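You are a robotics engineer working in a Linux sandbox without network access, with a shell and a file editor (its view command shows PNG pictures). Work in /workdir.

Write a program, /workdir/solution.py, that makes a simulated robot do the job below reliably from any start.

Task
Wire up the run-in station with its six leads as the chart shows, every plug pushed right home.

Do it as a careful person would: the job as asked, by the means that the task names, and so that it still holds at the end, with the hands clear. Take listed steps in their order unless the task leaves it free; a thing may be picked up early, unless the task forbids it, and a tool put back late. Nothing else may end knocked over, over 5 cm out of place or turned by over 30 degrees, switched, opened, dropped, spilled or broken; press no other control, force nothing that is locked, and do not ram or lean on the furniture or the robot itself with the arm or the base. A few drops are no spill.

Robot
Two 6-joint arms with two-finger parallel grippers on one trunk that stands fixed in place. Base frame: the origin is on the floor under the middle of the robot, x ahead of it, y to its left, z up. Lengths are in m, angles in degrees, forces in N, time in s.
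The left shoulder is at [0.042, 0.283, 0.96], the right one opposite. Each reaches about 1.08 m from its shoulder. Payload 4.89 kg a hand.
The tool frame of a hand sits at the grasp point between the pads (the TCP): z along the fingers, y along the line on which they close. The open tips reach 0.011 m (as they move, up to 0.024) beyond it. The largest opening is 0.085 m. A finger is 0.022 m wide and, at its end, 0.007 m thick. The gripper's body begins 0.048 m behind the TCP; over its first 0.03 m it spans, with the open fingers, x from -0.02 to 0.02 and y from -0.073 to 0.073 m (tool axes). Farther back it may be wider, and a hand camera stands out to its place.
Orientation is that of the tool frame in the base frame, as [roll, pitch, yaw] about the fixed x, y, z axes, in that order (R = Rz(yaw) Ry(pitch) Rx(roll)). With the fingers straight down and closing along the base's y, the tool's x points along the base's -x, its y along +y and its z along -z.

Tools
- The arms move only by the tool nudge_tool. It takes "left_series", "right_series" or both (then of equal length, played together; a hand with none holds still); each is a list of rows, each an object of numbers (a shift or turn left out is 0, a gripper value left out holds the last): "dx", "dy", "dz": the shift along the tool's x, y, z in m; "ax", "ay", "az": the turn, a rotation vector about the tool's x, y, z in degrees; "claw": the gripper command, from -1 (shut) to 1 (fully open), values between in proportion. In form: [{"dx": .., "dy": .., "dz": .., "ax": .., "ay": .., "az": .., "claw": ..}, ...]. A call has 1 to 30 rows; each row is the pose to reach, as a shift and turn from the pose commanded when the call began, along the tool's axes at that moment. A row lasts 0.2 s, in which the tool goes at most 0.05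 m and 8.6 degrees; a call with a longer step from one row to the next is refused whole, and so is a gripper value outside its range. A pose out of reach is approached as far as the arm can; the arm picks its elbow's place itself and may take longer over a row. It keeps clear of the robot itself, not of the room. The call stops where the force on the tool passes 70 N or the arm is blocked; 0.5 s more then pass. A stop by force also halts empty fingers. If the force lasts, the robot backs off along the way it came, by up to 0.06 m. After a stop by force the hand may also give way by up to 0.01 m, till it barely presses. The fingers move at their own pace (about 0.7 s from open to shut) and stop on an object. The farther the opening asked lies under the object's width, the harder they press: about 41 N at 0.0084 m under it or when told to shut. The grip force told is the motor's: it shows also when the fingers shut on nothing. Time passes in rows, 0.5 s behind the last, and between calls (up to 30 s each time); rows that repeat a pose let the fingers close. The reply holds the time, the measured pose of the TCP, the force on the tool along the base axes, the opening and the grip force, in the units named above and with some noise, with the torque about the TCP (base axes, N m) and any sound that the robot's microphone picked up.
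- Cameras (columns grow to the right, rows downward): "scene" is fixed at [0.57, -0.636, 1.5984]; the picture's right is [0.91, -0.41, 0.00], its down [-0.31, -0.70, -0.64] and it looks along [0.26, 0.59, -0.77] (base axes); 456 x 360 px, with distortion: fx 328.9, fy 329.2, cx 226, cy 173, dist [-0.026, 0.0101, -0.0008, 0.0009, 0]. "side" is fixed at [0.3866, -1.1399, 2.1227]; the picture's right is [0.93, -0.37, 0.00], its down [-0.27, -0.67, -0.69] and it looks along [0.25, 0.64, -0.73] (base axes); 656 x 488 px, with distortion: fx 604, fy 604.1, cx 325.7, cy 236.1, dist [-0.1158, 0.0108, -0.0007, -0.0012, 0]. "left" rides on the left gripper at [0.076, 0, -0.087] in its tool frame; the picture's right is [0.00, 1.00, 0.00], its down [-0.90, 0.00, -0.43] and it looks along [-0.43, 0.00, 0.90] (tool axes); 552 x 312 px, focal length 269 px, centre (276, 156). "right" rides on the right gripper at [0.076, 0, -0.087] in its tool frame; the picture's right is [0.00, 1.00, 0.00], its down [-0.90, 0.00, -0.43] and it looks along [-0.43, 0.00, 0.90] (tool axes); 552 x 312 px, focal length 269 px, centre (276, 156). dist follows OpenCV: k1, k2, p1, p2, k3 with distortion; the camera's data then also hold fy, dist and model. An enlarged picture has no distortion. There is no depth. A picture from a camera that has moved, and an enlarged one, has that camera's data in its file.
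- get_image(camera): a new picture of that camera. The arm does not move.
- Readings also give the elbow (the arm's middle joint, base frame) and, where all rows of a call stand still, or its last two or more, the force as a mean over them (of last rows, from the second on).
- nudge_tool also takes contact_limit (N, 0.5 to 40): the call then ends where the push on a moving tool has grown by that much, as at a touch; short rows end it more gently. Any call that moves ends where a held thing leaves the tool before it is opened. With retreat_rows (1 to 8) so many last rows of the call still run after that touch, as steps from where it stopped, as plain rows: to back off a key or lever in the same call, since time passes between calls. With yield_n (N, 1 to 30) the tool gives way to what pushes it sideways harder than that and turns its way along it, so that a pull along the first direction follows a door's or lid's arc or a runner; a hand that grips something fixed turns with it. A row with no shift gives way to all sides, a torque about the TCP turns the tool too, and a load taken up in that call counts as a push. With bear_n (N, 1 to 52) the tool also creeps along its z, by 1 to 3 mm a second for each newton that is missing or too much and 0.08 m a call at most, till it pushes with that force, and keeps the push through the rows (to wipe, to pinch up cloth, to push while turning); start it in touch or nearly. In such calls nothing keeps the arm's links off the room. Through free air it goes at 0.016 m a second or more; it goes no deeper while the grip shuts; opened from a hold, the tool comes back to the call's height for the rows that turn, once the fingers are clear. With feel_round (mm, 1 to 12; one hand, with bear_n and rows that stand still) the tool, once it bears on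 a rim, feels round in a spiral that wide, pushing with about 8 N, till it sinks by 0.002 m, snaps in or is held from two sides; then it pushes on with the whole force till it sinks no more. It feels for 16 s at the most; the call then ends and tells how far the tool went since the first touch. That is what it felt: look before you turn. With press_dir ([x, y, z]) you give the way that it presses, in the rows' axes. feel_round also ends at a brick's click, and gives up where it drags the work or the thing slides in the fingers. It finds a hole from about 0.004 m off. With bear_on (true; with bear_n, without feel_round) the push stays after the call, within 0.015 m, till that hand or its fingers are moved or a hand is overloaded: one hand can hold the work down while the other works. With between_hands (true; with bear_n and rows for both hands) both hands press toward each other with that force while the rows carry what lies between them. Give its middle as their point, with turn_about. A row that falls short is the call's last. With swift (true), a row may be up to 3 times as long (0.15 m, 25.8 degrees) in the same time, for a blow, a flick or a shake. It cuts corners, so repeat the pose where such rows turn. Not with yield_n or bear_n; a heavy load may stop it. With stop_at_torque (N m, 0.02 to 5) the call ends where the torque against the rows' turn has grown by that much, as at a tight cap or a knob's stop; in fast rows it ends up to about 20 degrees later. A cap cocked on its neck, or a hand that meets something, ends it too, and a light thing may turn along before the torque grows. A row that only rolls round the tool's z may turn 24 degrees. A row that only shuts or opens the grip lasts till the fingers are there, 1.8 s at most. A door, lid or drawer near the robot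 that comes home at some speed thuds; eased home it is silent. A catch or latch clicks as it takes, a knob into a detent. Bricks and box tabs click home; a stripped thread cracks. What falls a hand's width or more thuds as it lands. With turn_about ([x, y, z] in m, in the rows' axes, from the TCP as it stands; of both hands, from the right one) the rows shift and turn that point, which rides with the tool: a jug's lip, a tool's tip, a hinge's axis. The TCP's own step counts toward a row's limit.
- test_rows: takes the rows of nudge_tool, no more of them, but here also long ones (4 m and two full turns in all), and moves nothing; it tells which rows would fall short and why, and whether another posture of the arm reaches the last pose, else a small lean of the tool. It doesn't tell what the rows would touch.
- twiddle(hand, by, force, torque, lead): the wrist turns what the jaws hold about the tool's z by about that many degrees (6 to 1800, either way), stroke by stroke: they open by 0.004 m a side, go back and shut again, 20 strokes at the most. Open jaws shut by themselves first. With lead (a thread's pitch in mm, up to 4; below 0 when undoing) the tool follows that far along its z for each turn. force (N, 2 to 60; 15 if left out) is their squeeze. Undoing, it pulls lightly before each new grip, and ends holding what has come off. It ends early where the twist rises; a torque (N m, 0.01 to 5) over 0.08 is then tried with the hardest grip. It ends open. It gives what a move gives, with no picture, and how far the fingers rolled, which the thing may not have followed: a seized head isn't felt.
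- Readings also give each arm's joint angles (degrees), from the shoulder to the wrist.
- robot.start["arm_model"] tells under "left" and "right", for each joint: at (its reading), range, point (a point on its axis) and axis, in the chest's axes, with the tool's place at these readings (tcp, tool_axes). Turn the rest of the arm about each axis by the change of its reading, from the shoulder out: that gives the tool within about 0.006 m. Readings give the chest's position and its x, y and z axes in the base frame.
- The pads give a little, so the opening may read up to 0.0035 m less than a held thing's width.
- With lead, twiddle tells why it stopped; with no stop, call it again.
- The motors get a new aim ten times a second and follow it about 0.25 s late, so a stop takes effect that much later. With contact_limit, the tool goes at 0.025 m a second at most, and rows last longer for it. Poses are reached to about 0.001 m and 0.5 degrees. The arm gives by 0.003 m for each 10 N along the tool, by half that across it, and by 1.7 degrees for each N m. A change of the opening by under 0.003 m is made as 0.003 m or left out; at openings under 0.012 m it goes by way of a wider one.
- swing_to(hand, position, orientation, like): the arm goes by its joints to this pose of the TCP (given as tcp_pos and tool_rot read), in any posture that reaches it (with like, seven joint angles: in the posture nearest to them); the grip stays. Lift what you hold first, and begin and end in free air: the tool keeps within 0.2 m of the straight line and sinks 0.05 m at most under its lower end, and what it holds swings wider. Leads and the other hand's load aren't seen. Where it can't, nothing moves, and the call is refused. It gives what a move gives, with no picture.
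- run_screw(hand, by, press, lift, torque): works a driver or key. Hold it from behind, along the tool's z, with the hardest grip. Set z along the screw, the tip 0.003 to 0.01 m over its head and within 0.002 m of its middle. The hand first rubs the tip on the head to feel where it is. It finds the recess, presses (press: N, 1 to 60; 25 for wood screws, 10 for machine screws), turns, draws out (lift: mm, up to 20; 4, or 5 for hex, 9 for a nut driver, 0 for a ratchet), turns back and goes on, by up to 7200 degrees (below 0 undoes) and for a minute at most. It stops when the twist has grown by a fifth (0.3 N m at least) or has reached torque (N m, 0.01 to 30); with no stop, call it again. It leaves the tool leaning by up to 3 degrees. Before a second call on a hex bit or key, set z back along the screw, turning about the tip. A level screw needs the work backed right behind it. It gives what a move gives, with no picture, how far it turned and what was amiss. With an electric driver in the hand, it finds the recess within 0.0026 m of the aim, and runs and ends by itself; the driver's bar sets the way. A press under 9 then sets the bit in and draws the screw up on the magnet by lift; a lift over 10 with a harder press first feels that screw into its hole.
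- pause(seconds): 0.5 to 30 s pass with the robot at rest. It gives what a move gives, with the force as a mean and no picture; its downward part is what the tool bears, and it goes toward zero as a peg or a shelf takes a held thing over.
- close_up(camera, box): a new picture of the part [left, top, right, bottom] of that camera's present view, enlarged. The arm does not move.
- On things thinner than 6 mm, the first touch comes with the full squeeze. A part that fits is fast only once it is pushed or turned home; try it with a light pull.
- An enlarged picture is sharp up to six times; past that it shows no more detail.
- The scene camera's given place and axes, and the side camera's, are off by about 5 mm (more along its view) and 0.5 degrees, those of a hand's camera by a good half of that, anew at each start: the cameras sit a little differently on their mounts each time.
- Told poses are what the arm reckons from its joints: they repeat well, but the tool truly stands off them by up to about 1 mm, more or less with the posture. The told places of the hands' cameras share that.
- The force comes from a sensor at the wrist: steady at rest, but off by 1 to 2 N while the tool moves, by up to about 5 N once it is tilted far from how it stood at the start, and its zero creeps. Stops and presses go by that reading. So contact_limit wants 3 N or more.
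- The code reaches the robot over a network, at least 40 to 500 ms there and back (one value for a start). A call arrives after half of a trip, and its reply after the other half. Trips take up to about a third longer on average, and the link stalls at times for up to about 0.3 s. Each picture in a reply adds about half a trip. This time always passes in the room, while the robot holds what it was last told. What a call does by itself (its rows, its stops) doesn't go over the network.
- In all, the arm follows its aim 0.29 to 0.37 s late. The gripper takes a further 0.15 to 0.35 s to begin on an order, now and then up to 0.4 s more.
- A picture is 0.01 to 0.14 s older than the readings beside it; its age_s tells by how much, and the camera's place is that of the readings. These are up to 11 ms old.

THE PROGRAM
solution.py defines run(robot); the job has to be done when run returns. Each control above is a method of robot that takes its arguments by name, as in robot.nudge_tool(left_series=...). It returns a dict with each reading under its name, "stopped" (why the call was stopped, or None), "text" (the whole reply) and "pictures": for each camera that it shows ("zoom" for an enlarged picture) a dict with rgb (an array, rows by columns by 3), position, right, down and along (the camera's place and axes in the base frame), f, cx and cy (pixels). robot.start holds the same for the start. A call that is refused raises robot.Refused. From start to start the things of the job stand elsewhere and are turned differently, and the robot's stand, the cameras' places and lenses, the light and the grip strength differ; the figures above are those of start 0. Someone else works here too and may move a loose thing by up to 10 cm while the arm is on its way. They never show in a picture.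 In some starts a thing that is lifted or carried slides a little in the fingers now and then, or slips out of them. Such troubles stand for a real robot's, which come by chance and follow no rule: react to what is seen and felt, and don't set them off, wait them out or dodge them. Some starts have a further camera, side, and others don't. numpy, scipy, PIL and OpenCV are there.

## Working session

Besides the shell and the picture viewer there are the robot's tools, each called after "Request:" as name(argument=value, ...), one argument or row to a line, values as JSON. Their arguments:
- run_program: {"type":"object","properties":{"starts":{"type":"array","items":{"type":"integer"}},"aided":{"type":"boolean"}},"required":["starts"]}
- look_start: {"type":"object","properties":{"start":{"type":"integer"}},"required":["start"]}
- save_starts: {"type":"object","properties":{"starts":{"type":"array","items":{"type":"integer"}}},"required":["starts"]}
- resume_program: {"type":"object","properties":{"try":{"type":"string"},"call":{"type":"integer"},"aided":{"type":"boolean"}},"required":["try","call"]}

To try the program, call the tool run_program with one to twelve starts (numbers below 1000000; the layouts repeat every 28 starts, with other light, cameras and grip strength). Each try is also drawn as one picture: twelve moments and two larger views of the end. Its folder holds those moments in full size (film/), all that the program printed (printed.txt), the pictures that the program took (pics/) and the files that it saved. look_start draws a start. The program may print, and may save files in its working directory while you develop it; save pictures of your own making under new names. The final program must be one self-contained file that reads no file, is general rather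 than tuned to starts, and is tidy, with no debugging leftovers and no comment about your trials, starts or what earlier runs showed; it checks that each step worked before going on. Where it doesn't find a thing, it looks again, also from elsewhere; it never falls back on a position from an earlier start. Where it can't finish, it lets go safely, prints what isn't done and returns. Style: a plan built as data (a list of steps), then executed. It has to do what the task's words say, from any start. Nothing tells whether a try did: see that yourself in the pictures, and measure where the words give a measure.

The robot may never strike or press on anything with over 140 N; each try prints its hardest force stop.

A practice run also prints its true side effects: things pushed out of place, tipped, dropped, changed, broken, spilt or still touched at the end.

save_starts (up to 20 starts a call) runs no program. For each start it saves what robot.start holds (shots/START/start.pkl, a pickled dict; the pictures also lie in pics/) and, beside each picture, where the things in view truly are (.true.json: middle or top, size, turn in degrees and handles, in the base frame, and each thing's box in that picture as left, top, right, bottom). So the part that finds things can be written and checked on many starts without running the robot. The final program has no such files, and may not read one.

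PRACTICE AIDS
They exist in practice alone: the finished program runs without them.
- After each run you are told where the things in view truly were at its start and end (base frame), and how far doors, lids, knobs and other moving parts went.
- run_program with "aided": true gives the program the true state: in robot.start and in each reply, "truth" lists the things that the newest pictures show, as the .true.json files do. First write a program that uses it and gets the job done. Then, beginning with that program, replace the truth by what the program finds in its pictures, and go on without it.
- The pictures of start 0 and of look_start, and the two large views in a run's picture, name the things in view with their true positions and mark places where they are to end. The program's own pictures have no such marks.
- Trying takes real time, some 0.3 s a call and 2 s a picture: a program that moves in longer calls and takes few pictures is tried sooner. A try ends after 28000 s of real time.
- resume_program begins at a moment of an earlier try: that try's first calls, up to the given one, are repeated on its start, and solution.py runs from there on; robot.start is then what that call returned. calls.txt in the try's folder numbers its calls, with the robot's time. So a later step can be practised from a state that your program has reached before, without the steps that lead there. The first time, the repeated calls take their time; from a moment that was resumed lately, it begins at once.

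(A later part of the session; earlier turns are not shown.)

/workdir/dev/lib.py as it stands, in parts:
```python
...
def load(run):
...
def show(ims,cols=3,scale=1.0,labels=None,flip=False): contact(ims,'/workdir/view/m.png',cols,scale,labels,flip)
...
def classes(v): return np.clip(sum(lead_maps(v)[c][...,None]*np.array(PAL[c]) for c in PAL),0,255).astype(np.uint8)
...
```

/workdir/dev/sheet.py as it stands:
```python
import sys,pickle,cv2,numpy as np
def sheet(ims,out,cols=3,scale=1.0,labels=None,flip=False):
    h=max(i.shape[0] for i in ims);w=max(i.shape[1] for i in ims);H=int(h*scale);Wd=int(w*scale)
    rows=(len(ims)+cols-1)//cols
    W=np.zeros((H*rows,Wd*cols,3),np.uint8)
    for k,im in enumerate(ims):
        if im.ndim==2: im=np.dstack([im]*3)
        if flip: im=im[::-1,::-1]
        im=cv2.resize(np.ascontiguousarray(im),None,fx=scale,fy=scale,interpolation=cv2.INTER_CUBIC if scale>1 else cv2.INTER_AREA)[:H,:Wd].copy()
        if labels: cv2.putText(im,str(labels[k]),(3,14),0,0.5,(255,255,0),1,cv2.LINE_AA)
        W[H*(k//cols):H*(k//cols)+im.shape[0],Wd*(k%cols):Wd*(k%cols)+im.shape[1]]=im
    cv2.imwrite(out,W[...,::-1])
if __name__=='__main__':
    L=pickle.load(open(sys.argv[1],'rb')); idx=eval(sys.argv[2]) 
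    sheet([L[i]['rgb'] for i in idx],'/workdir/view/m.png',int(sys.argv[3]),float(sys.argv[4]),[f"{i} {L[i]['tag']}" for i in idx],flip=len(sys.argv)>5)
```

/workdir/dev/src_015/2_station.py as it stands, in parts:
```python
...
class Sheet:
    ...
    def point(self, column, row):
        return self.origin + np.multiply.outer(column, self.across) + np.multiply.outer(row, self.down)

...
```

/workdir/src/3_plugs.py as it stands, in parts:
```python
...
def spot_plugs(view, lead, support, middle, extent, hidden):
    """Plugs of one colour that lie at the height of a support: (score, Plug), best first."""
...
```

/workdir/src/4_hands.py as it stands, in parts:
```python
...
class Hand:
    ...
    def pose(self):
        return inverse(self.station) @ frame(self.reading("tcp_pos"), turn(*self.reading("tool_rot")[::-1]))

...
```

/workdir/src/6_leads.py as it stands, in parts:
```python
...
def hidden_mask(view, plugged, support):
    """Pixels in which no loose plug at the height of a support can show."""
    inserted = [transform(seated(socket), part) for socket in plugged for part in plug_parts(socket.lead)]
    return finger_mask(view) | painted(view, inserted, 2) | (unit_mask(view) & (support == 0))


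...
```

```bash
cd /workdir/dev && awk '$1>=880 && $1<=945' ../runs/019_start84/notes.txt | grep -v "survey\|crowding" | cut -c1-130; awk '$1>=903 && $1<=916' ../runs/019_start84/moves.txt | cut -c1-230; python - <<'E'
from lib import *
V=load('019_start109'); S=[v for v in V[:26] if 'sweep' in v.tag]
ims=[];lab=[]
for v in S:
    if v.point[1]<-.2:
        sup=v.point[2]; F=spot_plugs(v,'green',sup,v.point,(.54,.3),hidden_mask(v,(),sup)); print(v.index,v.point,[(round(s,2),p.pose[:3,3]*1e3) for s,p in F])
        ims+=[v.rgb,classes(v)*~hidden_mask(v,(),sup)[...,None]]; lab+=[str(v.index),'']
V=load('019_start84'); W=[v for v in V if 884<v.call<930 and ('set_free' in v.tag or 'sweep' in v.tag and abs(v.point[1])<.1)][:2]
ims+=[v.rgb for v in W]; lab+=[f'84 c{v.call}' for v in W]
show(ims,4,.85,lab,True)
E
```

```text
880 v220 touch -0.0
882 v220 closed 20.7 38.9
885 v221 in hand blue [ 1.2 -0.3  0.4  0.  -0.2  0.1] 0.1 [-4.   0.  21.7] -10.0
887 v222 socket DRIVER OUT 1 [ 0.  -0.3  0.1]
890 v222 entered 1.2 [-7.8  0.5 -0.2] 0
891 v222 felt 4.6 [-4.4  2.   2.4] [-0.7  0.1 -1.7] 0
892 v222 pressed 26 5.4 [ 0.4  0.5 -1.9] 0
893 v222 pressed 38 1.4 [-35.    4.4   2.3] 1
893 v222 pressed 18 1.4 [-35.    4.4   2.3] 1
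897 v222 seated [-4.7 -0.9 22.1] [1.2 1.6 0.8]
899 v222 STEP connect DRIVER OUT 2 2268.8
903 v224 examined red [-85.2  -0.9  13.4] [ 17.5  -7.6 -16.8] True 0.16
905 v225 ways [(5, 'body'), (7, 'body'), (11, 'body'), (12, 'body'), (14, 'body')]
908 v226 hover red [ 0.1  0.4  0.   0.  -0.  -0.9] 0.24
910 v226 touch 3.7 18.0
912 v226 closed 21.1 38.7
912 v226 move aside red [-85.2  -0.5  13.3] [-140.    39.5    5.5] 17.0 (0,)
914 v226 SETBACK the lead could not be carried all the way
927 v229 STEP connect DRIVER OUT 2 2328.9
931 v231 examined red [-108.9  -33.5    7.2] [-13.1  -0.6 -10.4] True 0.16
933 v232 ways [(15, 'body'), (16, 'body'), (21, 'body'), (23, 'body'), (24, 'body')]
936 v233 hover red [-0.7 -0.3 -0.   0.1 -0.  -0.8] 0.2
938 v233 touch 3.9 11.1
940 v233 closed 21.1 38.7
940 v233 move aside red [-109.7  -33.6    7.2] [-80.   16.4   5.5] -14.0 (0,)
904 2280.2 l travel<look [-152.7   -0.5  319.1] [-0.2 -0.1  0.1] F [ 0.4  0.5 -1.1] g 85.1 0.0
906 2283.1 l travel<hover [-82.7  -0.7 103.4] [17.4  0.2  0.1] F [ 0.3  0.1 -0.5] g 28.9 0.0
907 2285.1 l hover<set_free [-82.4  -0.6  53.1] [17.4  0.1  0. ] F [0.4 0.3 0.1] g 28.9 0.0
909 2286.8 l touch_down<come_down [-82.7   1.2  50.3] [16.9 -0.1 -0.4] F [ 0.8 -0.2 -1.1] g 28.9 0.1
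910 2290.7 l touch_down<come_down [-81.8  -0.3  27.4] [16.4 -0.2 -0. ] F [ 1.  -0.3  1.2] g 28.9 0.0 stopped in row 15 (left hand): the force on the tool changed by as much as was asked; the 
911 2292.0 l shut<set_free [-82.2   0.4  28.1] [16.4 -0.2 -0. ] F [ 1.  -1.   0.7] g 28.9 0.4
912 2294.4 l set_gap<shut [-82.2  -0.3  28. ] [16.4  0.   0.2] F [ 1.2 -2.   1.6] g 21.1 38.7
913 2298.8 l carry<lift [-82.7   0.2  98.4] [16.4  0.1  0.4] F [ 0.1 -1.  -0.6] g 21.1 38.8
914 2302.0 l carry<carry_to [-122.    29.3   98.8] [16.6 -0.5 -0.4] F [ 4.3 -3.8 -1.5] g 21.1 38.7 stopped in row 3 (left hand): the force on the tool changed by as much as was asked; the c
915 2303.4 l recover<attempt [-122.    29.1   98.6] [16.5 -0.4 -0.3] F [ 3.8 -4.  -1.7] g 21.1 38.3
916 2307.0 l touch_down<lay_down [-123.1   30.2   38.9] [16.5 -0.3 -0.2] F [ 1.6 -1.8 -0.7] g 21.1 38.6
15 [-0.12, -0.34, 0.0] []
20 [0.05, -0.3, 0.066] [(0.88, array([ -23. , -387. ,   71.3])), (0.47, array([  48. , -280. ,   71.3]))]
21 [-0.12, -0.55, 0.0] []
```

View /workdir/view/m.png

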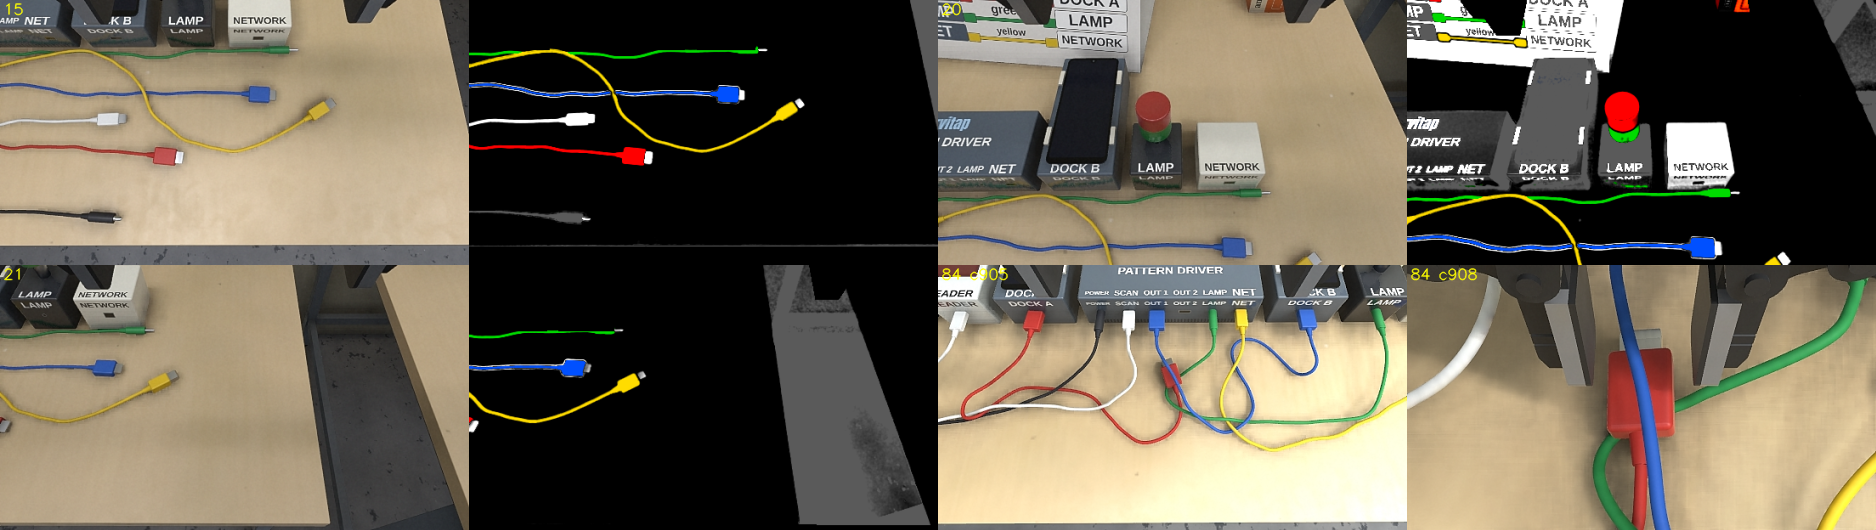

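```bash
cd /workdir && wc -l src/*.py && cat build.sh && cat src/1_*.py
```

```text
  263 src/1_model.py
  189 src/2_station.py
  228 src/3_plugs.py
  177 src/4_hands.py
   59 src/5_setup.py
  205 src/6_leads.py
  477 src/7_moves.py
  132 src/8_plan.py
 1730 total
#!/bin/sh
cd /workdir && cat src/*.py dev/hook.py "$@" > solution.py && python -m py_compile solution.py && rm -rf __pycache__
"""Wire up the run-in station: six leads, twelve plugs, each pushed right home.

All work is planned in the station's frame: the origin lies on the table under
the middle of the driver's front, x points into the units, y to the left, z up.
A plug's frame lies in the middle of its body, with x toward its tip.
Lengths are in m, angles in degrees, forces in N.
"""
from collections import Counter, namedtuple
from functools import lru_cache
from itertools import islice, product

import cv2
import numpy as np
from scipy.optimize import least_squares
from scipy.spatial.transform import Rotation

MM = 0.001

# ---------------------------------------------------------------- the station

Unit = namedtuple("Unit", "y width depth colour")
Shape = namedtuple("Shape", "length width height tip tip_width tip_height round")
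Socket = namedtuple("Socket", "name lead y pale")

UNITS = {
    "POWER UNIT": Unit(0.385, 0.086, 0.130, (50, 50, 52)),
    "READER": Unit(0.285, 0.074, 0.100, (190, 192, 195)),
    "DOCK A": Unit(0.183, 0.090, 0.180, (80, 90, 105)),
    "DRIVER": Unit(0.0, 0.236, 0.090, (85, 95, 110)),
    "DOCK B": Unit(-0.183, 0.090, 0.180, (80, 90, 105)),
    "LAMP": Unit(-0.280, 0.064, 0.070, (45, 45, 48)),
    "NETWORK": Unit(-0.372, 0.080, 0.070, (215, 210, 195)),
}
# The wiring chart, in the order of the driver's sockets: socket, lead, unit.
CHART = [
    ("POWER", "black", "POWER UNIT"),
    ("SCAN", "white", "READER"),
    ("OUT 1", "blue", "DOCK B"),
    ("OUT 2", "red", "DOCK A"),
    ("LAMP", "green", "LAMP"),
    ("NET", "yellow", "NETWORK"),
]
SHAPES = {
    "black": Shape(0.030, 0.0115, 0.0115, 0.009, 0.0055, 0.0055, True),
    "white": Shape(0.027, 0.016, 0.009, 0.009, 0.012, 0.0045, False),
    "blue": Shape(0.027, 0.021, 0.011, 0.009, 0.014, 0.0045, False),
    "red": Shape(0.027, 0.021, 0.011, 0.009, 0.014, 0.0045, False),
    "green": Shape(0.028, 0.0105, 0.0105, 0.014, 0.0035, 0.0035, True),
    "yellow": Shape(0.025, 0.0145, 0.012, 0.013, 0.0117, 0.008, False),
}
TABLE_HEIGHT = 0.74
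UNIT_HEIGHT = 0.066
SOCKET_HEIGHT = 0.034
SOCKET_PITCH = 0.038
RELIEF = 0.010          # the cone between a plug's body and its cable
CABLE = 0.004
LEAD_LENGTH = 0.53      # from the middle of one plug to that of the other
SPAN = 0.43             # how far apart a lead's plugs may be while it stays slack
TABLE_EDGE = -0.255

DRIVER_SOCKETS = [Socket("DRIVER " + name, lead, (2.5 - i) * SOCKET_PITCH, False)
                  for i, (name, lead, _) in enumerate(CHART)]
UNIT_SOCKETS = [Socket(unit, lead, UNITS[unit].y, min(UNITS[unit].colour) > 128)
                for _, lead, unit in CHART]
SOCKETS = DRIVER_SOCKETS + UNIT_SOCKETS


class Setback(Exception):
    """A step did not work out; the robot looks again and plans anew."""


# ------------------------------------------------------------------- geometry

def frame(position=(0, 0, 0), rotation=None):
    pose = np.eye(4)
    pose[:3, 3] = position
    if rotation is not None:
        pose[:3, :3] = rotation
    return pose


def turn(yaw=0.0, pitch=0.0, roll=0.0):
    return Rotation.from_euler("xyz", [roll, pitch, yaw], degrees=True).as_matrix()


def angles(pose):
    """Yaw, pitch and roll of a pose."""
    return Rotation.from_matrix(pose[:3, :3]).as_euler("xyz", degrees=True)[::-1]


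def inverse(pose):
    return frame(-pose[:3, :3].T @ pose[:3, 3], pose[:3, :3].T)


def transform(pose, points):
    return np.asarray(points, float) @ pose[:3, :3].T + pose[:3, 3]


def shifted(pose, shift):
    return frame(shift) @ pose


def apart(one, other):
    return np.linalg.norm(one[:3, 3] - other[:3, 3])


def levelled(pose):
    return frame(pose[:3, 3], turn(angles(pose)[0]))


def twist(vector):
    """The pose for a shift and a rotation vector in degrees."""
    return frame(vector[:3], Rotation.from_rotvec(vector[3:], degrees=True).as_matrix())


def between(start, goal):
    """Shift and rotation vector that lead from start to goal, in start's axes."""
    step = inverse(start) @ goal
    return np.r_[step[:3, 3], Rotation.from_matrix(step[:3, :3]).as_rotvec(degrees=True)]


def course(start, goal, stride, swing):
    """Evenly spaced poses after start, up to goal."""
    step = between(start, goal)
    count = max(1, int(np.ceil(max(np.linalg.norm(step[:3]) / stride, np.linalg.norm(step[3:]) / swing))))
    return [start @ twist(step * (i + 1) / count) for i in range(count)]


def fingers_down(yaw=0.0, tilt=0.0, lean=0.0):
    """A tool facing along yaw, tilted back toward its camera and leaning to the right."""
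    return turn(yaw) @ turn(roll=lean) @ turn(pitch=180 - tilt)


def ramp(value, low, high):
    return np.clip((value - low) / (high - low), 0, 1)


def mouth(socket):
    return np.array([0, socket.y, SOCKET_HEIGHT])


def seated(socket):
    """The pose of a plug that is home in this socket."""
    return frame(mouth(socket) - [SHAPES[socket.lead].length / 2, 0, 0])


def partner(socket):
    """The socket at the other end of the same lead."""
    return next(other for other in SOCKETS if other.lead == socket.lead and other != socket)


def outward(socket):
    """The way along y (1 or -1) in which a socket's lead runs from the driver to its unit."""
    return np.sign(partner(socket).y - socket.y) * (1 if socket in DRIVER_SOCKETS else -1)


def prism(front, back, width, height, is_round, taper=1.0):
    """Corner points of a box, cylinder or cone along x."""
    if is_round:
        around = np.linspace(0, 2 * np.pi, 20, endpoint=False)
        ring = np.c_[np.cos(around), np.sin(around)]
    else:
        ring = np.array(list(product((-1, 1), repeat=2)))
    ring = ring * [width / 2, height / 2]
    return np.vstack([np.c_[np.full(len(ring), x), ring * scale] for x, scale in ((front, 1), (back, taper))])


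@lru_cache(None)
def plug_parts(lead):
    """Body, relief and tip of a plug, as convex point sets in its frame."""
    shape = SHAPES[lead]
    half = shape.length / 2
    return (prism(half, -half, shape.width, shape.height, shape.round),
            prism(-half, -half - RELIEF, 0.0075, 0.0075, True, 0.7),
            prism(half + shape.tip, half, shape.tip_width, shape.tip_height, shape.round))


# -------------------------------------------------------------- the hand's body

CAMERA = frame([0.076, 0, -0.087], turn(pitch=-25.55) @ turn(yaw=90))
FOCAL = 269.0
PICTURE = np.array([552, 312])
FULL_GAP = 0.085
PAD_WIDTH = 0.022
PAD_THICKNESS = 0.0065


def fingertip(gap):
    """How far the fingertips stand out beyond the TCP at an opening."""
    return np.sqrt(0.055 ** 2 - (gap / 2 - 0.0075) ** 2) - 0.031


@lru_cache(64)
def hand_surface(gap):
    """Points on the outside of the gripper and its camera, in the tool frame."""
    tip, half = fingertip(gap) / MM, gap / 2 / MM
    elbow_z, elbow_y = -62 - half * 2 / 3, 61 + half * 0.4
    knuckle = half + 28
    # Tapered blocks in mm: z from and to, x from and to, half width at either z.
    blocks = [(tip, tip - 38, -11, 11, half + 6.5, half + 6.5),
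              (tip - 6.5, tip - 39, -7.5, 7.5, half + 12.5, half + 12.5),
              (tip - 37, tip - 46, -13.5, 13.5, half + 13, knuckle),
              (tip - 42, tip - 46, -17.5, 17.5, knuckle - 6, knuckle),
              (tip - 46, elbow_z, -17.5, 17.5, knuckle, elbow_y),
              (elbow_z, -100, -20, 20, elbow_y, 50),
              (-100, -200, -38, 38, 20, 20),
              (-100, -200, -25, 25, 38, 38),
              (-83, -120, -57, -33, 15, 15),
              (-83, -120, 30, 92, 25, 25)]
    points = []
    for z0, z1, x0, x1, y0, y1 in blocks:
        grid = np.stack(np.meshgrid(*(np.linspace(0, 1, int(size / 7) + 2)
                                      for size in (x1 - x0, 2 * max(y0, y1), z0 - z1))), -1).reshape(-1, 3)
        a, b, c = grid[(np.abs(grid - 0.5) > 0.499).any(1)].T
        points.append(np.c_[x0 + a * (x1 - x0), (2 * b - 1) * (y0 + c * (y1 - y0)), z0 + c * (z1 - z0)])
    return np.vstack(points) * MM


def obstacles(plugged):
    """Boxes (low corner, high corner) for the units, the chart behind them and the plugs that are in."""
    boxes = [((0, u.y - u.width / 2, 0), (u.depth, u.y + u.width / 2, UNIT_HEIGHT)) for u in UNITS.values()]
    boxes += [((0.012, y - 0.043, 0), (0.18, y + 0.043, 0.080)) for y in (UNITS["DOCK A"].y, UNITS["DOCK B"].y)]
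    boxes.append(((0.017, UNITS["LAMP"].y - 0.019, 0), (0.058, UNITS["LAMP"].y + 0.019, 0.160)))
    boxes.append(((0.15, -0.7, 0), (0.6, 0.7, 0.30)))
    for socket in plugged:
        shape = SHAPES[socket.lead]
        size = np.array([shape.length, shape.width / 2, shape.height / 2])
        boxes.append((mouth(socket) - size, mouth(socket) + size * [0, 1, 1]))
        boxes.append((mouth(socket) - [shape.length + 0.02, 0.003, 0.005], mouth(socket) + [0, 0.003, 0.003]))
    return np.array(boxes, float)


def clearance(pose, gap, boxes, most=0.03):
    """The least distance between the hand and the boxes (below zero where they overlap)."""
    points = transform(pose, hand_surface(round(float(gap), 3)))
    least = most
    near = ((boxes[:, 0] < points.max(0) + most) & (boxes[:, 1] > points.min(0) - most)).all(1)
    for low, high in boxes[near]:
        out = np.maximum(low - points, points - high)
        least = min(least, (np.linalg.norm(np.maximum(out, 0), axis=1) + np.minimum(out.max(1), 0)).min())
    return least


def lowest(pose, gap):
    """The height of the hand's lowest point."""
    return (hand_surface(round(float(gap), 3)) @ pose[2, :3]).min() + pose[2, 3]


def spare_reach(side, pose):
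    """How much farther an arm could stretch with its tool at this pose of the base frame."""
    sign = 1 if side == "left" else -1
    axis = pose[:3, 2]
    wrist = pose[:3, 3] - 0.2421 * axis - [0.06, 0.42 * sign, 0.96]
    radius = np.hypot(*wrist[:2])
    if radius < 0.25:
        return -1.0
    bearing = np.arctan2(wrist[1], wrist[0]) + sign * np.arcsin(0.1333 / radius)
    normal = np.array([-np.sin(bearing), np.cos(bearing), 0])
    link = np.cross(normal, axis)
    link /= -np.linalg.norm(link)
    if abs(np.degrees(np.arctan2(link @ pose[:3, 1], -link @ pose[:3, 0]))) > 168:
        return -1.0
    return 0.817 - np.linalg.norm(wrist + sign * 0.1333 * normal - 0.0997 * link)
```

```bash
cd /workdir && cat src/2_*.py src/3_*.py
```

```text
# -------------------------------------------------------------------- pictures

class View:
    """A picture with the pose of its camera (axes: right, down, along)."""

    def __init__(self, picture):
        self.rgb = np.ascontiguousarray(picture["rgb"], np.uint8)
        self.focal = picture["f"]
        self.centre = np.array([picture["cx"], picture["cy"]]) - 0.5
        axes = np.array([picture["right"], picture["down"], picture["along"]]).T
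        self.told = frame(picture["position"], Rotation.from_matrix(axes).as_matrix())
        self.pose = self.told
        self.tool = self.gap = self.tone = self.maps = None

    def project(self, points):
        local = transform(inverse(self.pose), points)
        return self.centre + self.focal * local[..., :2] / np.maximum(local[..., 2:], MM)

    def shows(self, point, margin=0):
        pixel = self.project(point)
        return bool(np.all(pixel > margin) and np.all(pixel < np.array(self.rgb.shape[1::-1]) - margin))

    def flatten(self, sheet, image=None):
        """Resample the picture (or an image of its size) onto a sheet; what is not seen is zero."""
        rotation, position = self.pose[:3, :3], self.pose[:3, 3]
        lens = np.array([[self.focal, 0, self.centre[0]], [0, self.focal, self.centre[1]], [0, 0, 1]])
        warp = lens @ rotation.T @ np.c_[sheet.across, sheet.down, sheet.origin - position]
        return cv2.warpPerspective(self.rgb if image is None else image, warp, sheet.size,
                                   flags=cv2.INTER_LINEAR | cv2.WARP_INVERSE_MAP)


class Sheet:
    """A grid of pixels on a plane in space, about a middle point."""

    def __init__(self, middle, across, down, extent, step):
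        self.step = step
        self.size = tuple(2 * int(round(side / 2 / step)) + 1 for side in extent)
        self.across, self.down = np.multiply(across, step), np.multiply(down, step)
        self.origin = np.asarray(middle) - self.across * (self.size[0] // 2) - self.down * (self.size[1] // 2)

    def point(self, column, row):
        return self.origin + np.multiply.outer(column, self.across) + np.multiply.outer(row, self.down)

    def points(self):
        return self.point(*np.meshgrid(np.arange(self.size[0]), np.arange(self.size[1])))

    def pixel(self, points):
        return (np.asarray(points) - self.origin) @ np.c_[self.across, self.down] / self.step ** 2


def level_sheet(middle, extent, step, yaw=0.0):
    """A level sheet as the robot would see it from above: rows run toward the robot."""
    axes = turn(yaw)
    return Sheet(middle, -axes[:, 1], -axes[:, 0], extent, step)


def fill(image, pixels, value):
    """Paint the convex hull of some pixel positions."""
    hull = cv2.convexHull(np.int32(np.round(np.clip(pixels, -20000, 20000) * 16)))
    cv2.fillConvexPoly(image, hull, value, cv2.LINE_8, 4)


def blur(image, sigma):
    return cv2.GaussianBlur(image, (0, 0), sigma)


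def best_match(image, template):
    """Score and place (column, row) of the template's middle where it fits the image best."""
    scores = cv2.matchTemplate(image, template, cv2.TM_CCOEFF_NORMED)
    row, column = np.unravel_index(scores.argmax(), scores.shape)
    place = np.array([column, row], float) + (np.array(template.shape[1::-1]) - 1) / 2
    if not (0 < row < scores.shape[0] - 1 and 0 < column < scores.shape[1] - 1):
        return 0.0, place
    for axis, (a, b, c) in enumerate((scores[row, column - 1:column + 2], scores[row - 1:row + 2, column])):
        place[axis] += 0.5 * (a - c) / min(a - 2 * b + c, -1e-9)
    return float(scores[row, column]), place


# ------------------------------------------------ the station and its sockets

def station_picture(sheet, camera):
    """How the row of units looks from a camera's place, flattened at the height of their tops."""
    image = np.full(sheet.size[::-1] + (3,), (185, 158, 122), np.uint8)

    def top(y, width, near, far):
        return np.array(list(product((near, far), (y - width / 2, y + width / 2), (UNIT_HEIGHT,))))

    for unit in UNITS.values():
        foot = camera + (top(unit.y, unit.width, 0, unit.depth) * [1, 1, 0] - camera) * (1 - UNIT_HEIGHT / camera[2])
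        outline = np.vstack([foot, top(unit.y, unit.width, 0, unit.depth)])
        fill(image, sheet.pixel(outline), tuple(0.7 * c for c in unit.colour))
    for unit in UNITS.values():
        fill(image, sheet.pixel(top(unit.y, unit.width, 0, unit.depth)), unit.colour)
    fill(image, sheet.pixel(top(UNITS["READER"].y, 0.056, 0.037, 0.092)), (105, 45, 45))
    for dock in ("DOCK A", "DOCK B"):
        fill(image, sheet.pixel(top(UNITS[dock].y, 0.074, 0.018, 0.178)), (25, 25, 30))
    return image


def tones(image):
    """Brightness and warmth of an image, with the unseen parts made neutral."""
    logs = np.log(image.astype(np.float32) + 20)
    both = np.dstack([logs.mean(-1), 2 * (logs[..., 0] - logs[..., 2])])
    seen = cv2.erode(image.max(-1), np.ones((3, 3))) > 0
    if seen.any():
        both[~seen] = both[seen].mean(0)
    return blur(both, 1)


def find_station(view, bearing):
    """Score and rough pose of the station in a picture from high above (base frame)."""
    def search(middle, extent, step, yaws, camera):
        model = level_sheet([0.06, 0, UNIT_HEIGHT], (0.92, 0.24), step)
        template = tones(station_picture(model, camera))
        results = []
        for yaw in yaws:
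            sheet = level_sheet(middle, extent, step, yaw)
            score, place = best_match(tones(view.flatten(sheet)), template)
            results.append((score, frame(sheet.point(*place), turn(yaw)) @ frame([-0.06, 0, -UNIT_HEIGHT])))
        return max(results, key=lambda result: result[0])

    ahead = turn(bearing) @ [0.85, 0, TABLE_HEIGHT + UNIT_HEIGHT]
    _, pose = search(ahead, (1.9, 0.9), 0.006, bearing + np.arange(-36, 37, 3), np.array([-0.27, 0, 0.6]))
    return search(transform(pose, [0.06, 0, UNIT_HEIGHT]), (1.0, 0.32), 0.002,
                  angles(pose)[0] + np.arange(-3, 3.1, 0.5), transform(inverse(pose), view.pose[:3, 3]))


@lru_cache(None)
def socket_template(socket, step):
    """A socket shows as a dark plate in a thin metal rim."""
    shape = SHAPES[socket.lead]
    half = np.array([shape.tip_width, shape.tip_height]) / 2 + 0.00085
    sheet = Sheet(np.zeros(3), [1, 0, 0], [0, 1, 0], 2 * half + 0.004, step)
    offsets = np.abs(sheet.points()[..., :2])
    out = np.linalg.norm(offsets, axis=-1) - half[0] if shape.round else (offsets - half).max(-1)
    shades = [0.15, 0.65, 0.65, 1] if socket.pale else [0.15, 1, 1, 0.35]
    return blur(np.interp(out / MM, [-0.4, -0.2, 0.2, 0.4], shades).astype(np.float32), 0.25 * MM / step)


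def find_socket(view, socket, span):
    """Where a socket shows on the plane of the fronts, within span of its place; else None."""
    step = 0.2 * MM
    template = socket_template(socket, step)
    sheet = Sheet(mouth(socket), [0, -1, 0], [0, 0, -1], np.array(template.shape[::-1]) * step + 2 * span, step)
    score, place = best_match(view.flatten(sheet).mean(-1, dtype=np.float32), template)
    point = sheet.point(*place)
    return point if score > 0.68 and view.shows(point, 10) else None


def find_pads(view):
    """The upper ends of the open pads' grey sides: (place in the tool frame, pixel) for each one found."""
    step = 0.25 * MM
    template = np.zeros((72, 38), np.float32)
    template[16:, 8:30] = 1
    marks = []
    for sign in (-1, 1):
        mark = np.array([PAD_WIDTH / 2, sign * 0.0465, -0.0227])
        sheet = Sheet(mark, [0, 1, 0], [0, 0, 1], (0.034, 0.050), step)
        score, place = best_match(view.flatten(sheet).mean(-1, dtype=np.float32), blur(template, 1.5))
        if score > 0.7:
            marks.append((mark, view.project(sheet.point(*place))))
    return marks


def adjust(station, sightings, pads):
    """Fit the station's pose and the camera's error on its mount to sightings (view, point, pixel).

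    Returns both, and how far each sighting of a socket is left off.
    """
    def solution(x):
        return station @ twist(np.r_[x[:3], 0, 0, x[3]]), twist(x[4:])

    def miss(view, local, pixel):
        return local[:2] - (pixel - view.centre) / view.focal * local[2]

    def misses(x):
        pose, mount = solution(x)
        return np.array([miss(view, transform(inverse(view.told @ mount) @ pose, point), pixel)
                         for view, point, pixel in sightings]
                        + [miss(view, transform(inverse(CAMERA @ mount), point), pixel)
                           for view, point, pixel in pads])

    def residuals(x):
        return np.r_[misses(x).ravel() / 0.0003, x / [0.03, 0.03, 0.01, 3, 0.003, 0.003, 0.007, 0.3, 0.3, 0.3]]

    x = least_squares(residuals, np.zeros(10), loss="soft_l1", x_scale=np.repeat([MM, 0.1, MM, 0.1], [3, 1, 3, 3])).x
    return (*solution(x), np.linalg.norm(misses(x)[:len(sightings)], axis=1))


# ----------------------------------------------------------- leads and plugs

Plug = namedtuple("Plug", "lead pose")
PLAIN = ("black", "white")      # leads whose colour is also that of metal, lettering or the units


def support_of(plug):
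    """The height of what a plug lies on: the table or a unit."""
    return UNIT_HEIGHT if plug.pose[2, 3] > UNIT_HEIGHT - 0.005 else 0.0


def on_edge(plug):
    return abs(plug.pose[2, 1]) > 0.7


def girth(plug):
    """A plug's width and height as it lies: flat, rolled or on its edge."""
    body = plug_parts(plug.lead)[0] * [0, 1, 1] @ (inverse(levelled(plug.pose)) @ plug.pose)[:3, :3].T
    return 2 * body[:, 1].max(), 2 * body[:, 2].max()


def laid(lead, place, heading, roll, support):
    """A plug that lies on a support."""
    plug = Plug(lead, frame([*place[:2], support], turn(heading, 0, roll)))
    return plug._replace(pose=shifted(plug.pose, [0, 0, girth(plug)[1] / 2]))


def log_colours(view):
    """Brightness, red over green and green over blue, on a log scale."""
    logs = np.log(blur(view.rgb.astype(np.float32), 0.6) + 8)
    return np.dstack([logs.mean(-1), logs[..., 0] - logs[..., 1], logs[..., 1] - logs[..., 2]])


def painted(view, solids, grow=0):
    """Which pixels of a view show any of these convex point sets."""
    mask = np.zeros(view.rgb.shape[:2], np.uint8)
    for points in solids:
        if transform(inverse(view.pose), points)[:, 2].min() > 0.01:
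            fill(mask, view.project(points), 1)
    return cv2.dilate(mask, np.ones((2 * grow + 1,) * 2, np.uint8)) > 0


def corners(low, high):
    return np.array(list(product(*zip(low, high))), float)


def finger_mask(view):
    tip, half = fingertip(view.gap), view.gap / 2
    blocks = [((-0.011, half, tip - 0.038), (0.011, half + 0.007, tip)),
              ((-0.008, half, tip - 0.050), (0.008, half + 0.013, tip - 0.006)),
              ((-0.018, half, -0.07), (0.018, half + 0.032, tip - 0.038))]
    return painted(view, [transform(view.tool, corners(*block) * [1, sign, 1])
                          for block in blocks for sign in (-1, 1)], 2)


def unit_mask(view):
    return painted(view, [corners(*box) for box in obstacles(())[:-1]], 1)


def table_depth(view):
    """For every pixel, the x at which its ray comes down to the table's height."""
    rows, columns = np.indices(view.rgb.shape[:2])
    rays = np.dstack([columns - view.centre[0], rows - view.centre[1], np.full(rows.shape, view.focal)])
    rays = rays @ view.pose[:3, :3].T
    return view.pose[0, 3] - rays[..., 0] * view.pose[2, 3] / np.minimum(rays[..., 2], -1)


def table_mask(view):
    """Pixels that look down on the strip of table in front of the units."""
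    depth = table_depth(view)
    return (depth > TABLE_EDGE + 0.005) & (depth < -0.005) & ~finger_mask(view)


def table_tone(view):
    """The table's colour in this view, or None if too little of it shows."""
    mask = table_mask(view)
    return np.median(log_colours(view)[mask], 0) if mask.mean() > 0.2 else None


def lead_maps(view):
    """For each lead, how well every pixel fits its colour (0 to 1), judged against the table's."""
    if view.maps is None:
        light, red, yellow = np.moveaxis(log_colours(view) - view.tone, -1, 0).astype(np.float32)
        bare = (table_mask(view) & (np.abs(red) < 0.06) & (np.abs(yellow) < 0.09)).astype(np.float32)
        around = [cv2.resize(blur(cv2.resize(image, None, fx=1 / 6, fy=1 / 6, interpolation=cv2.INTER_AREA), 5),
                             bare.shape[::-1]) for image in (light * bare, bare)]
        overall = np.median(light[bare > 0]) if bare.mean() > 0.02 else 0
        light = light - (around[0] + 0.03 * overall) / (around[1] + 0.03)
        maps = {"red": ramp(red, 0.22, 0.55),
                "green": ramp(0.7 * yellow - red, 0.28, 0.7) * ramp(-red, 0.12, 0.28),
                "blue": ramp(-yellow, 0.35, 0.6) * ramp(-red, 0.15, 0.3),
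                "yellow": ramp(yellow, 0.28, 0.7) * ramp(red, -0.3, -0.15)}
        plain = 1 - ramp(np.max(list(maps.values()), 0), 0, 0.3)
        grey = -0.45 * red - 0.9 * yellow
        maps["white"] = plain * ramp(grey, 0.06, 0.15) * ramp(light, -0.3, -0.1)
        maps["black"] = plain * ramp(grey, 0.02, 0.12) * ramp(-light, 0.25, 0.55) * (table_depth(view) > TABLE_EDGE)
        maps["grey"] = plain * np.maximum(ramp(grey, 0.06, 0.15), ramp(-light, 0.7, 1.1))
        view.maps = maps
    return view.maps


def sample(image, pixels):
    pixels = np.clip(np.rint(pixels).astype(int), 0, np.array(image.shape[1::-1]) - 1)
    return image[pixels[..., 1], pixels[..., 0]]


def plug_likeness(image, sheet, places, lead, heading, roll):
    """How much a lead's colour map looks like a plug, flat or on edge, at each of some places."""
    shape = SHAPES[lead]
    half, side = shape.length / 2, (shape.height if roll else shape.width) / 2
    nose = half + (shape.tip if lead in PLAIN else 0)

    def zone(back, front, inner, outer):
        grid = np.stack(np.meshgrid(np.linspace(back, front, 6), (-1, 1), np.linspace(inner, outer, 3), indexing="ij"))
        points = np.stack([grid[0], grid[1] * grid[2], 0 * grid[0]], -1) @ turn(heading).T
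        return sample(image, places[:, None, None, None] + sheet.pixel(sheet.origin + points))

    body = zone(2 * MM - half, half - 2 * MM, 0.55 * side, side - 1.3 * MM).min(2).mean((1, 2))
    cable = zone(-half - 0.022, -half - 3 * MM, 0, 2 * MM).max((2, 3)).mean(1)
    flanks = zone(-half, half, side + 3 * MM, side + 5 * MM).mean((1, 2, 3))
    shoulders = zone(-half - 0.014, -half - 4 * MM, 5 * MM, 7 * MM).mean((1, 2, 3))
    ahead = zone(nose + 4 * MM, nose + 0.014, 1.5 * MM, 7.5 * MM).max((2, 3)).mean(1)
    return body * (0.6 + 0.4 * cable) - 0.5 * flanks - 0.4 * shoulders - 0.4 * ahead - (0.2 if roll else 0)


def spot_plugs(view, lead, support, middle, extent, hidden):
    """Plugs of one colour that lie at the height of a support: (score, Plug), best first."""
    sheet = level_sheet([*middle[:2], support + 0.6 * SHAPES[lead].height], np.add(extent, 0.09), MM)
    image = view.flatten(sheet, np.where(hidden, 0, lead_maps(view)[lead]).astype(np.float32))
    places = np.argwhere(cv2.blur(image, (8, 8))[45:-45, 45:-45] > 0.66)[:, ::-1] + 45
    places = places[places.sum(1) % 2 == 0]
    if not len(places):
        return []
    places = places[np.linspace(0, len(places) - 1, min(len(places), 1500)).astype(int)]
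    stances = list(product(np.arange(-180, 180, 7.5), (0,) if SHAPES[lead].round else (0, 90)))
    scores = np.array([plug_likeness(image, sheet, places, lead, *stance) for stance in stances])
    best, found = scores.max(0), []
    while best.max() > 0.25 and len(found) < 4:
        index = best.argmax()
        plug = laid(lead, sheet.point(*places[index]), *stances[scores[:, index].argmax()], support)
        found.append((float(best[index]), plug))
        best[np.linalg.norm(places - places[index], axis=1) < 24] = 0
    return found


def outside(outline, pixels):
    """How far pixels lie outside the convex hull of an outline (below zero inside)."""
    hull = outline[cv2.convexHull(outline.astype(np.float32), returnPoints=False)[:, 0]]
    edges = np.roll(hull, -1, 0) - hull
    normals = edges[:, ::-1] * [1, -1] / (np.linalg.norm(edges, axis=1, keepdims=True) + 1e-9)
    return (pixels @ normals.T - (hull * normals).sum(1)).max(1)


class Outline:
    """Compares the outline of a plug that is "loose", "held" or "seated" with the pixels of its colour in one view.

    The metal tip is left out, except for a black or white plug in the fingers' shade:
    that one is told from the table behind it by being grey, as its tip is.
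    A seated plug's front is left out too, since the unit mirrors it.
    """

    def __init__(self, view, plug, softness, state):
        self.view, self.softness = view, softness
        self.scale = view.focal / transform(inverse(view.pose), plug.pose[:3, 3])[2]
        shape, (body, relief, tip) = SHAPES[plug.lead], plug_parts(plug.lead)
        rounding = 0.9 * MM if shape.round else 1.8 * MM
        self.parts = [(body * (1 - rounding / np.abs(body).max(0)), rounding), (relief, 0)]
        maps, plain = lead_maps(view), plug.lead in PLAIN
        shown = maps[plug.lead]
        weight = 1 - np.max([maps[lead] for lead in SHAPES if lead not in PLAIN + (plug.lead,)], 0)
        if plain and state == "held":
            shown = maps["grey"]
            self.parts.append((tip, 0))
        else:
            from_behind = transform(inverse(plug.pose), view.pose[:3, 3])[0] < -0.03
            weight *= 1 - np.max([maps[lead] for lead in PLAIN if lead != plug.lead], 0)
            weight[painted(view, [transform(plug.pose, tip)], int(self.scale * MM))] = from_behind and not plain
        unseen = finger_mask(view)
        if state == "seated":
            front = prism(0.04, shape.length / 2 - 0.006, shape.width + 0.012, shape.height, False)
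            unseen |= painted(view, [transform(plug.pose, front)])
        elif plain and (state == "held" or support_of(plug) == 0):
            unseen |= unit_mask(view)
        weight[unseen] = 0
        inner = painted(view, [transform(plug.pose, body)]) & ~unseen
        self.cover = shown[inner].mean() if inner.any() else 0.0
        stride = max(1, int(self.scale * softness / 2))
        pixels = np.argwhere(np.ones(weight.shape, bool)[::stride, ::stride])[:, ::-1] * stride
        pixels = pixels[np.linalg.norm(pixels - view.project(plug.pose[:3, 3]), axis=1) < 0.032 * self.scale]
        pixels = pixels[np.abs(self.distance(plug.pose, pixels)) < 2.5 * softness]
        cable = transform(plug.pose, prism(-shape.length / 2 - RELIEF, -0.05, 0.007, 0.007, True, 2))
        weight[painted(view, [cable])] = 0
        self.pixels = pixels
        self.weight = sample(weight, pixels) * stride / self.scale / MM / np.sqrt(softness / MM)
        sigma = 0.45 * softness * self.scale
        self.seen = sample(blur(shown * weight, sigma) / (blur(weight, sigma) + 1e-3), pixels)

    def distance(self, pose, pixels):
        return np.min([outside(self.view.project(transform(pose, part)), pixels) / self.scale - rounding
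                       for part, rounding in self.parts], 0)

    def residuals(self, pose, bleed):
        inside = 0.5 - 0.5 * np.tanh(1.7 * (self.distance(pose, self.pixels) - bleed) / self.softness)
        return self.weight * (inside - self.seen)


def fit_plug(views, plug, doubt, state="loose"):
    """Refine a plug's pose by its outline in some views.

    doubt gives how far off each of its six coordinates may be. Returns the plug and the misfit (0 to 1).
    """
    x, doubt = np.zeros(7), np.r_[doubt, 0.4 * MM]
    for softness in (2.5 * MM, 1.2 * MM, 0.6 * MM):
        start = plug._replace(pose=plug.pose @ twist((x * doubt)[:6]))
        outlines = [Outline(view, start, softness, state) for view in views]

        def residuals(x):
            *change, bleed = x * doubt
            return np.concatenate([o.residuals(plug.pose @ twist(np.array(change)), bleed) for o in outlines] + [x])

        result = least_squares(residuals, x, ftol=1e-3, max_nfev=10)
        x = result.x
    weight = sum(outline.weight @ outline.weight for outline in outlines)
    misfit = np.sqrt((result.fun[:-7] @ result.fun[:-7] + 1) / (weight + 1))
    shows = max(outline.cover for outline in outlines) > 0.3
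    return plug._replace(pose=plug.pose @ twist((x * doubt)[:6])), float(misfit) if shows else 1.0
```

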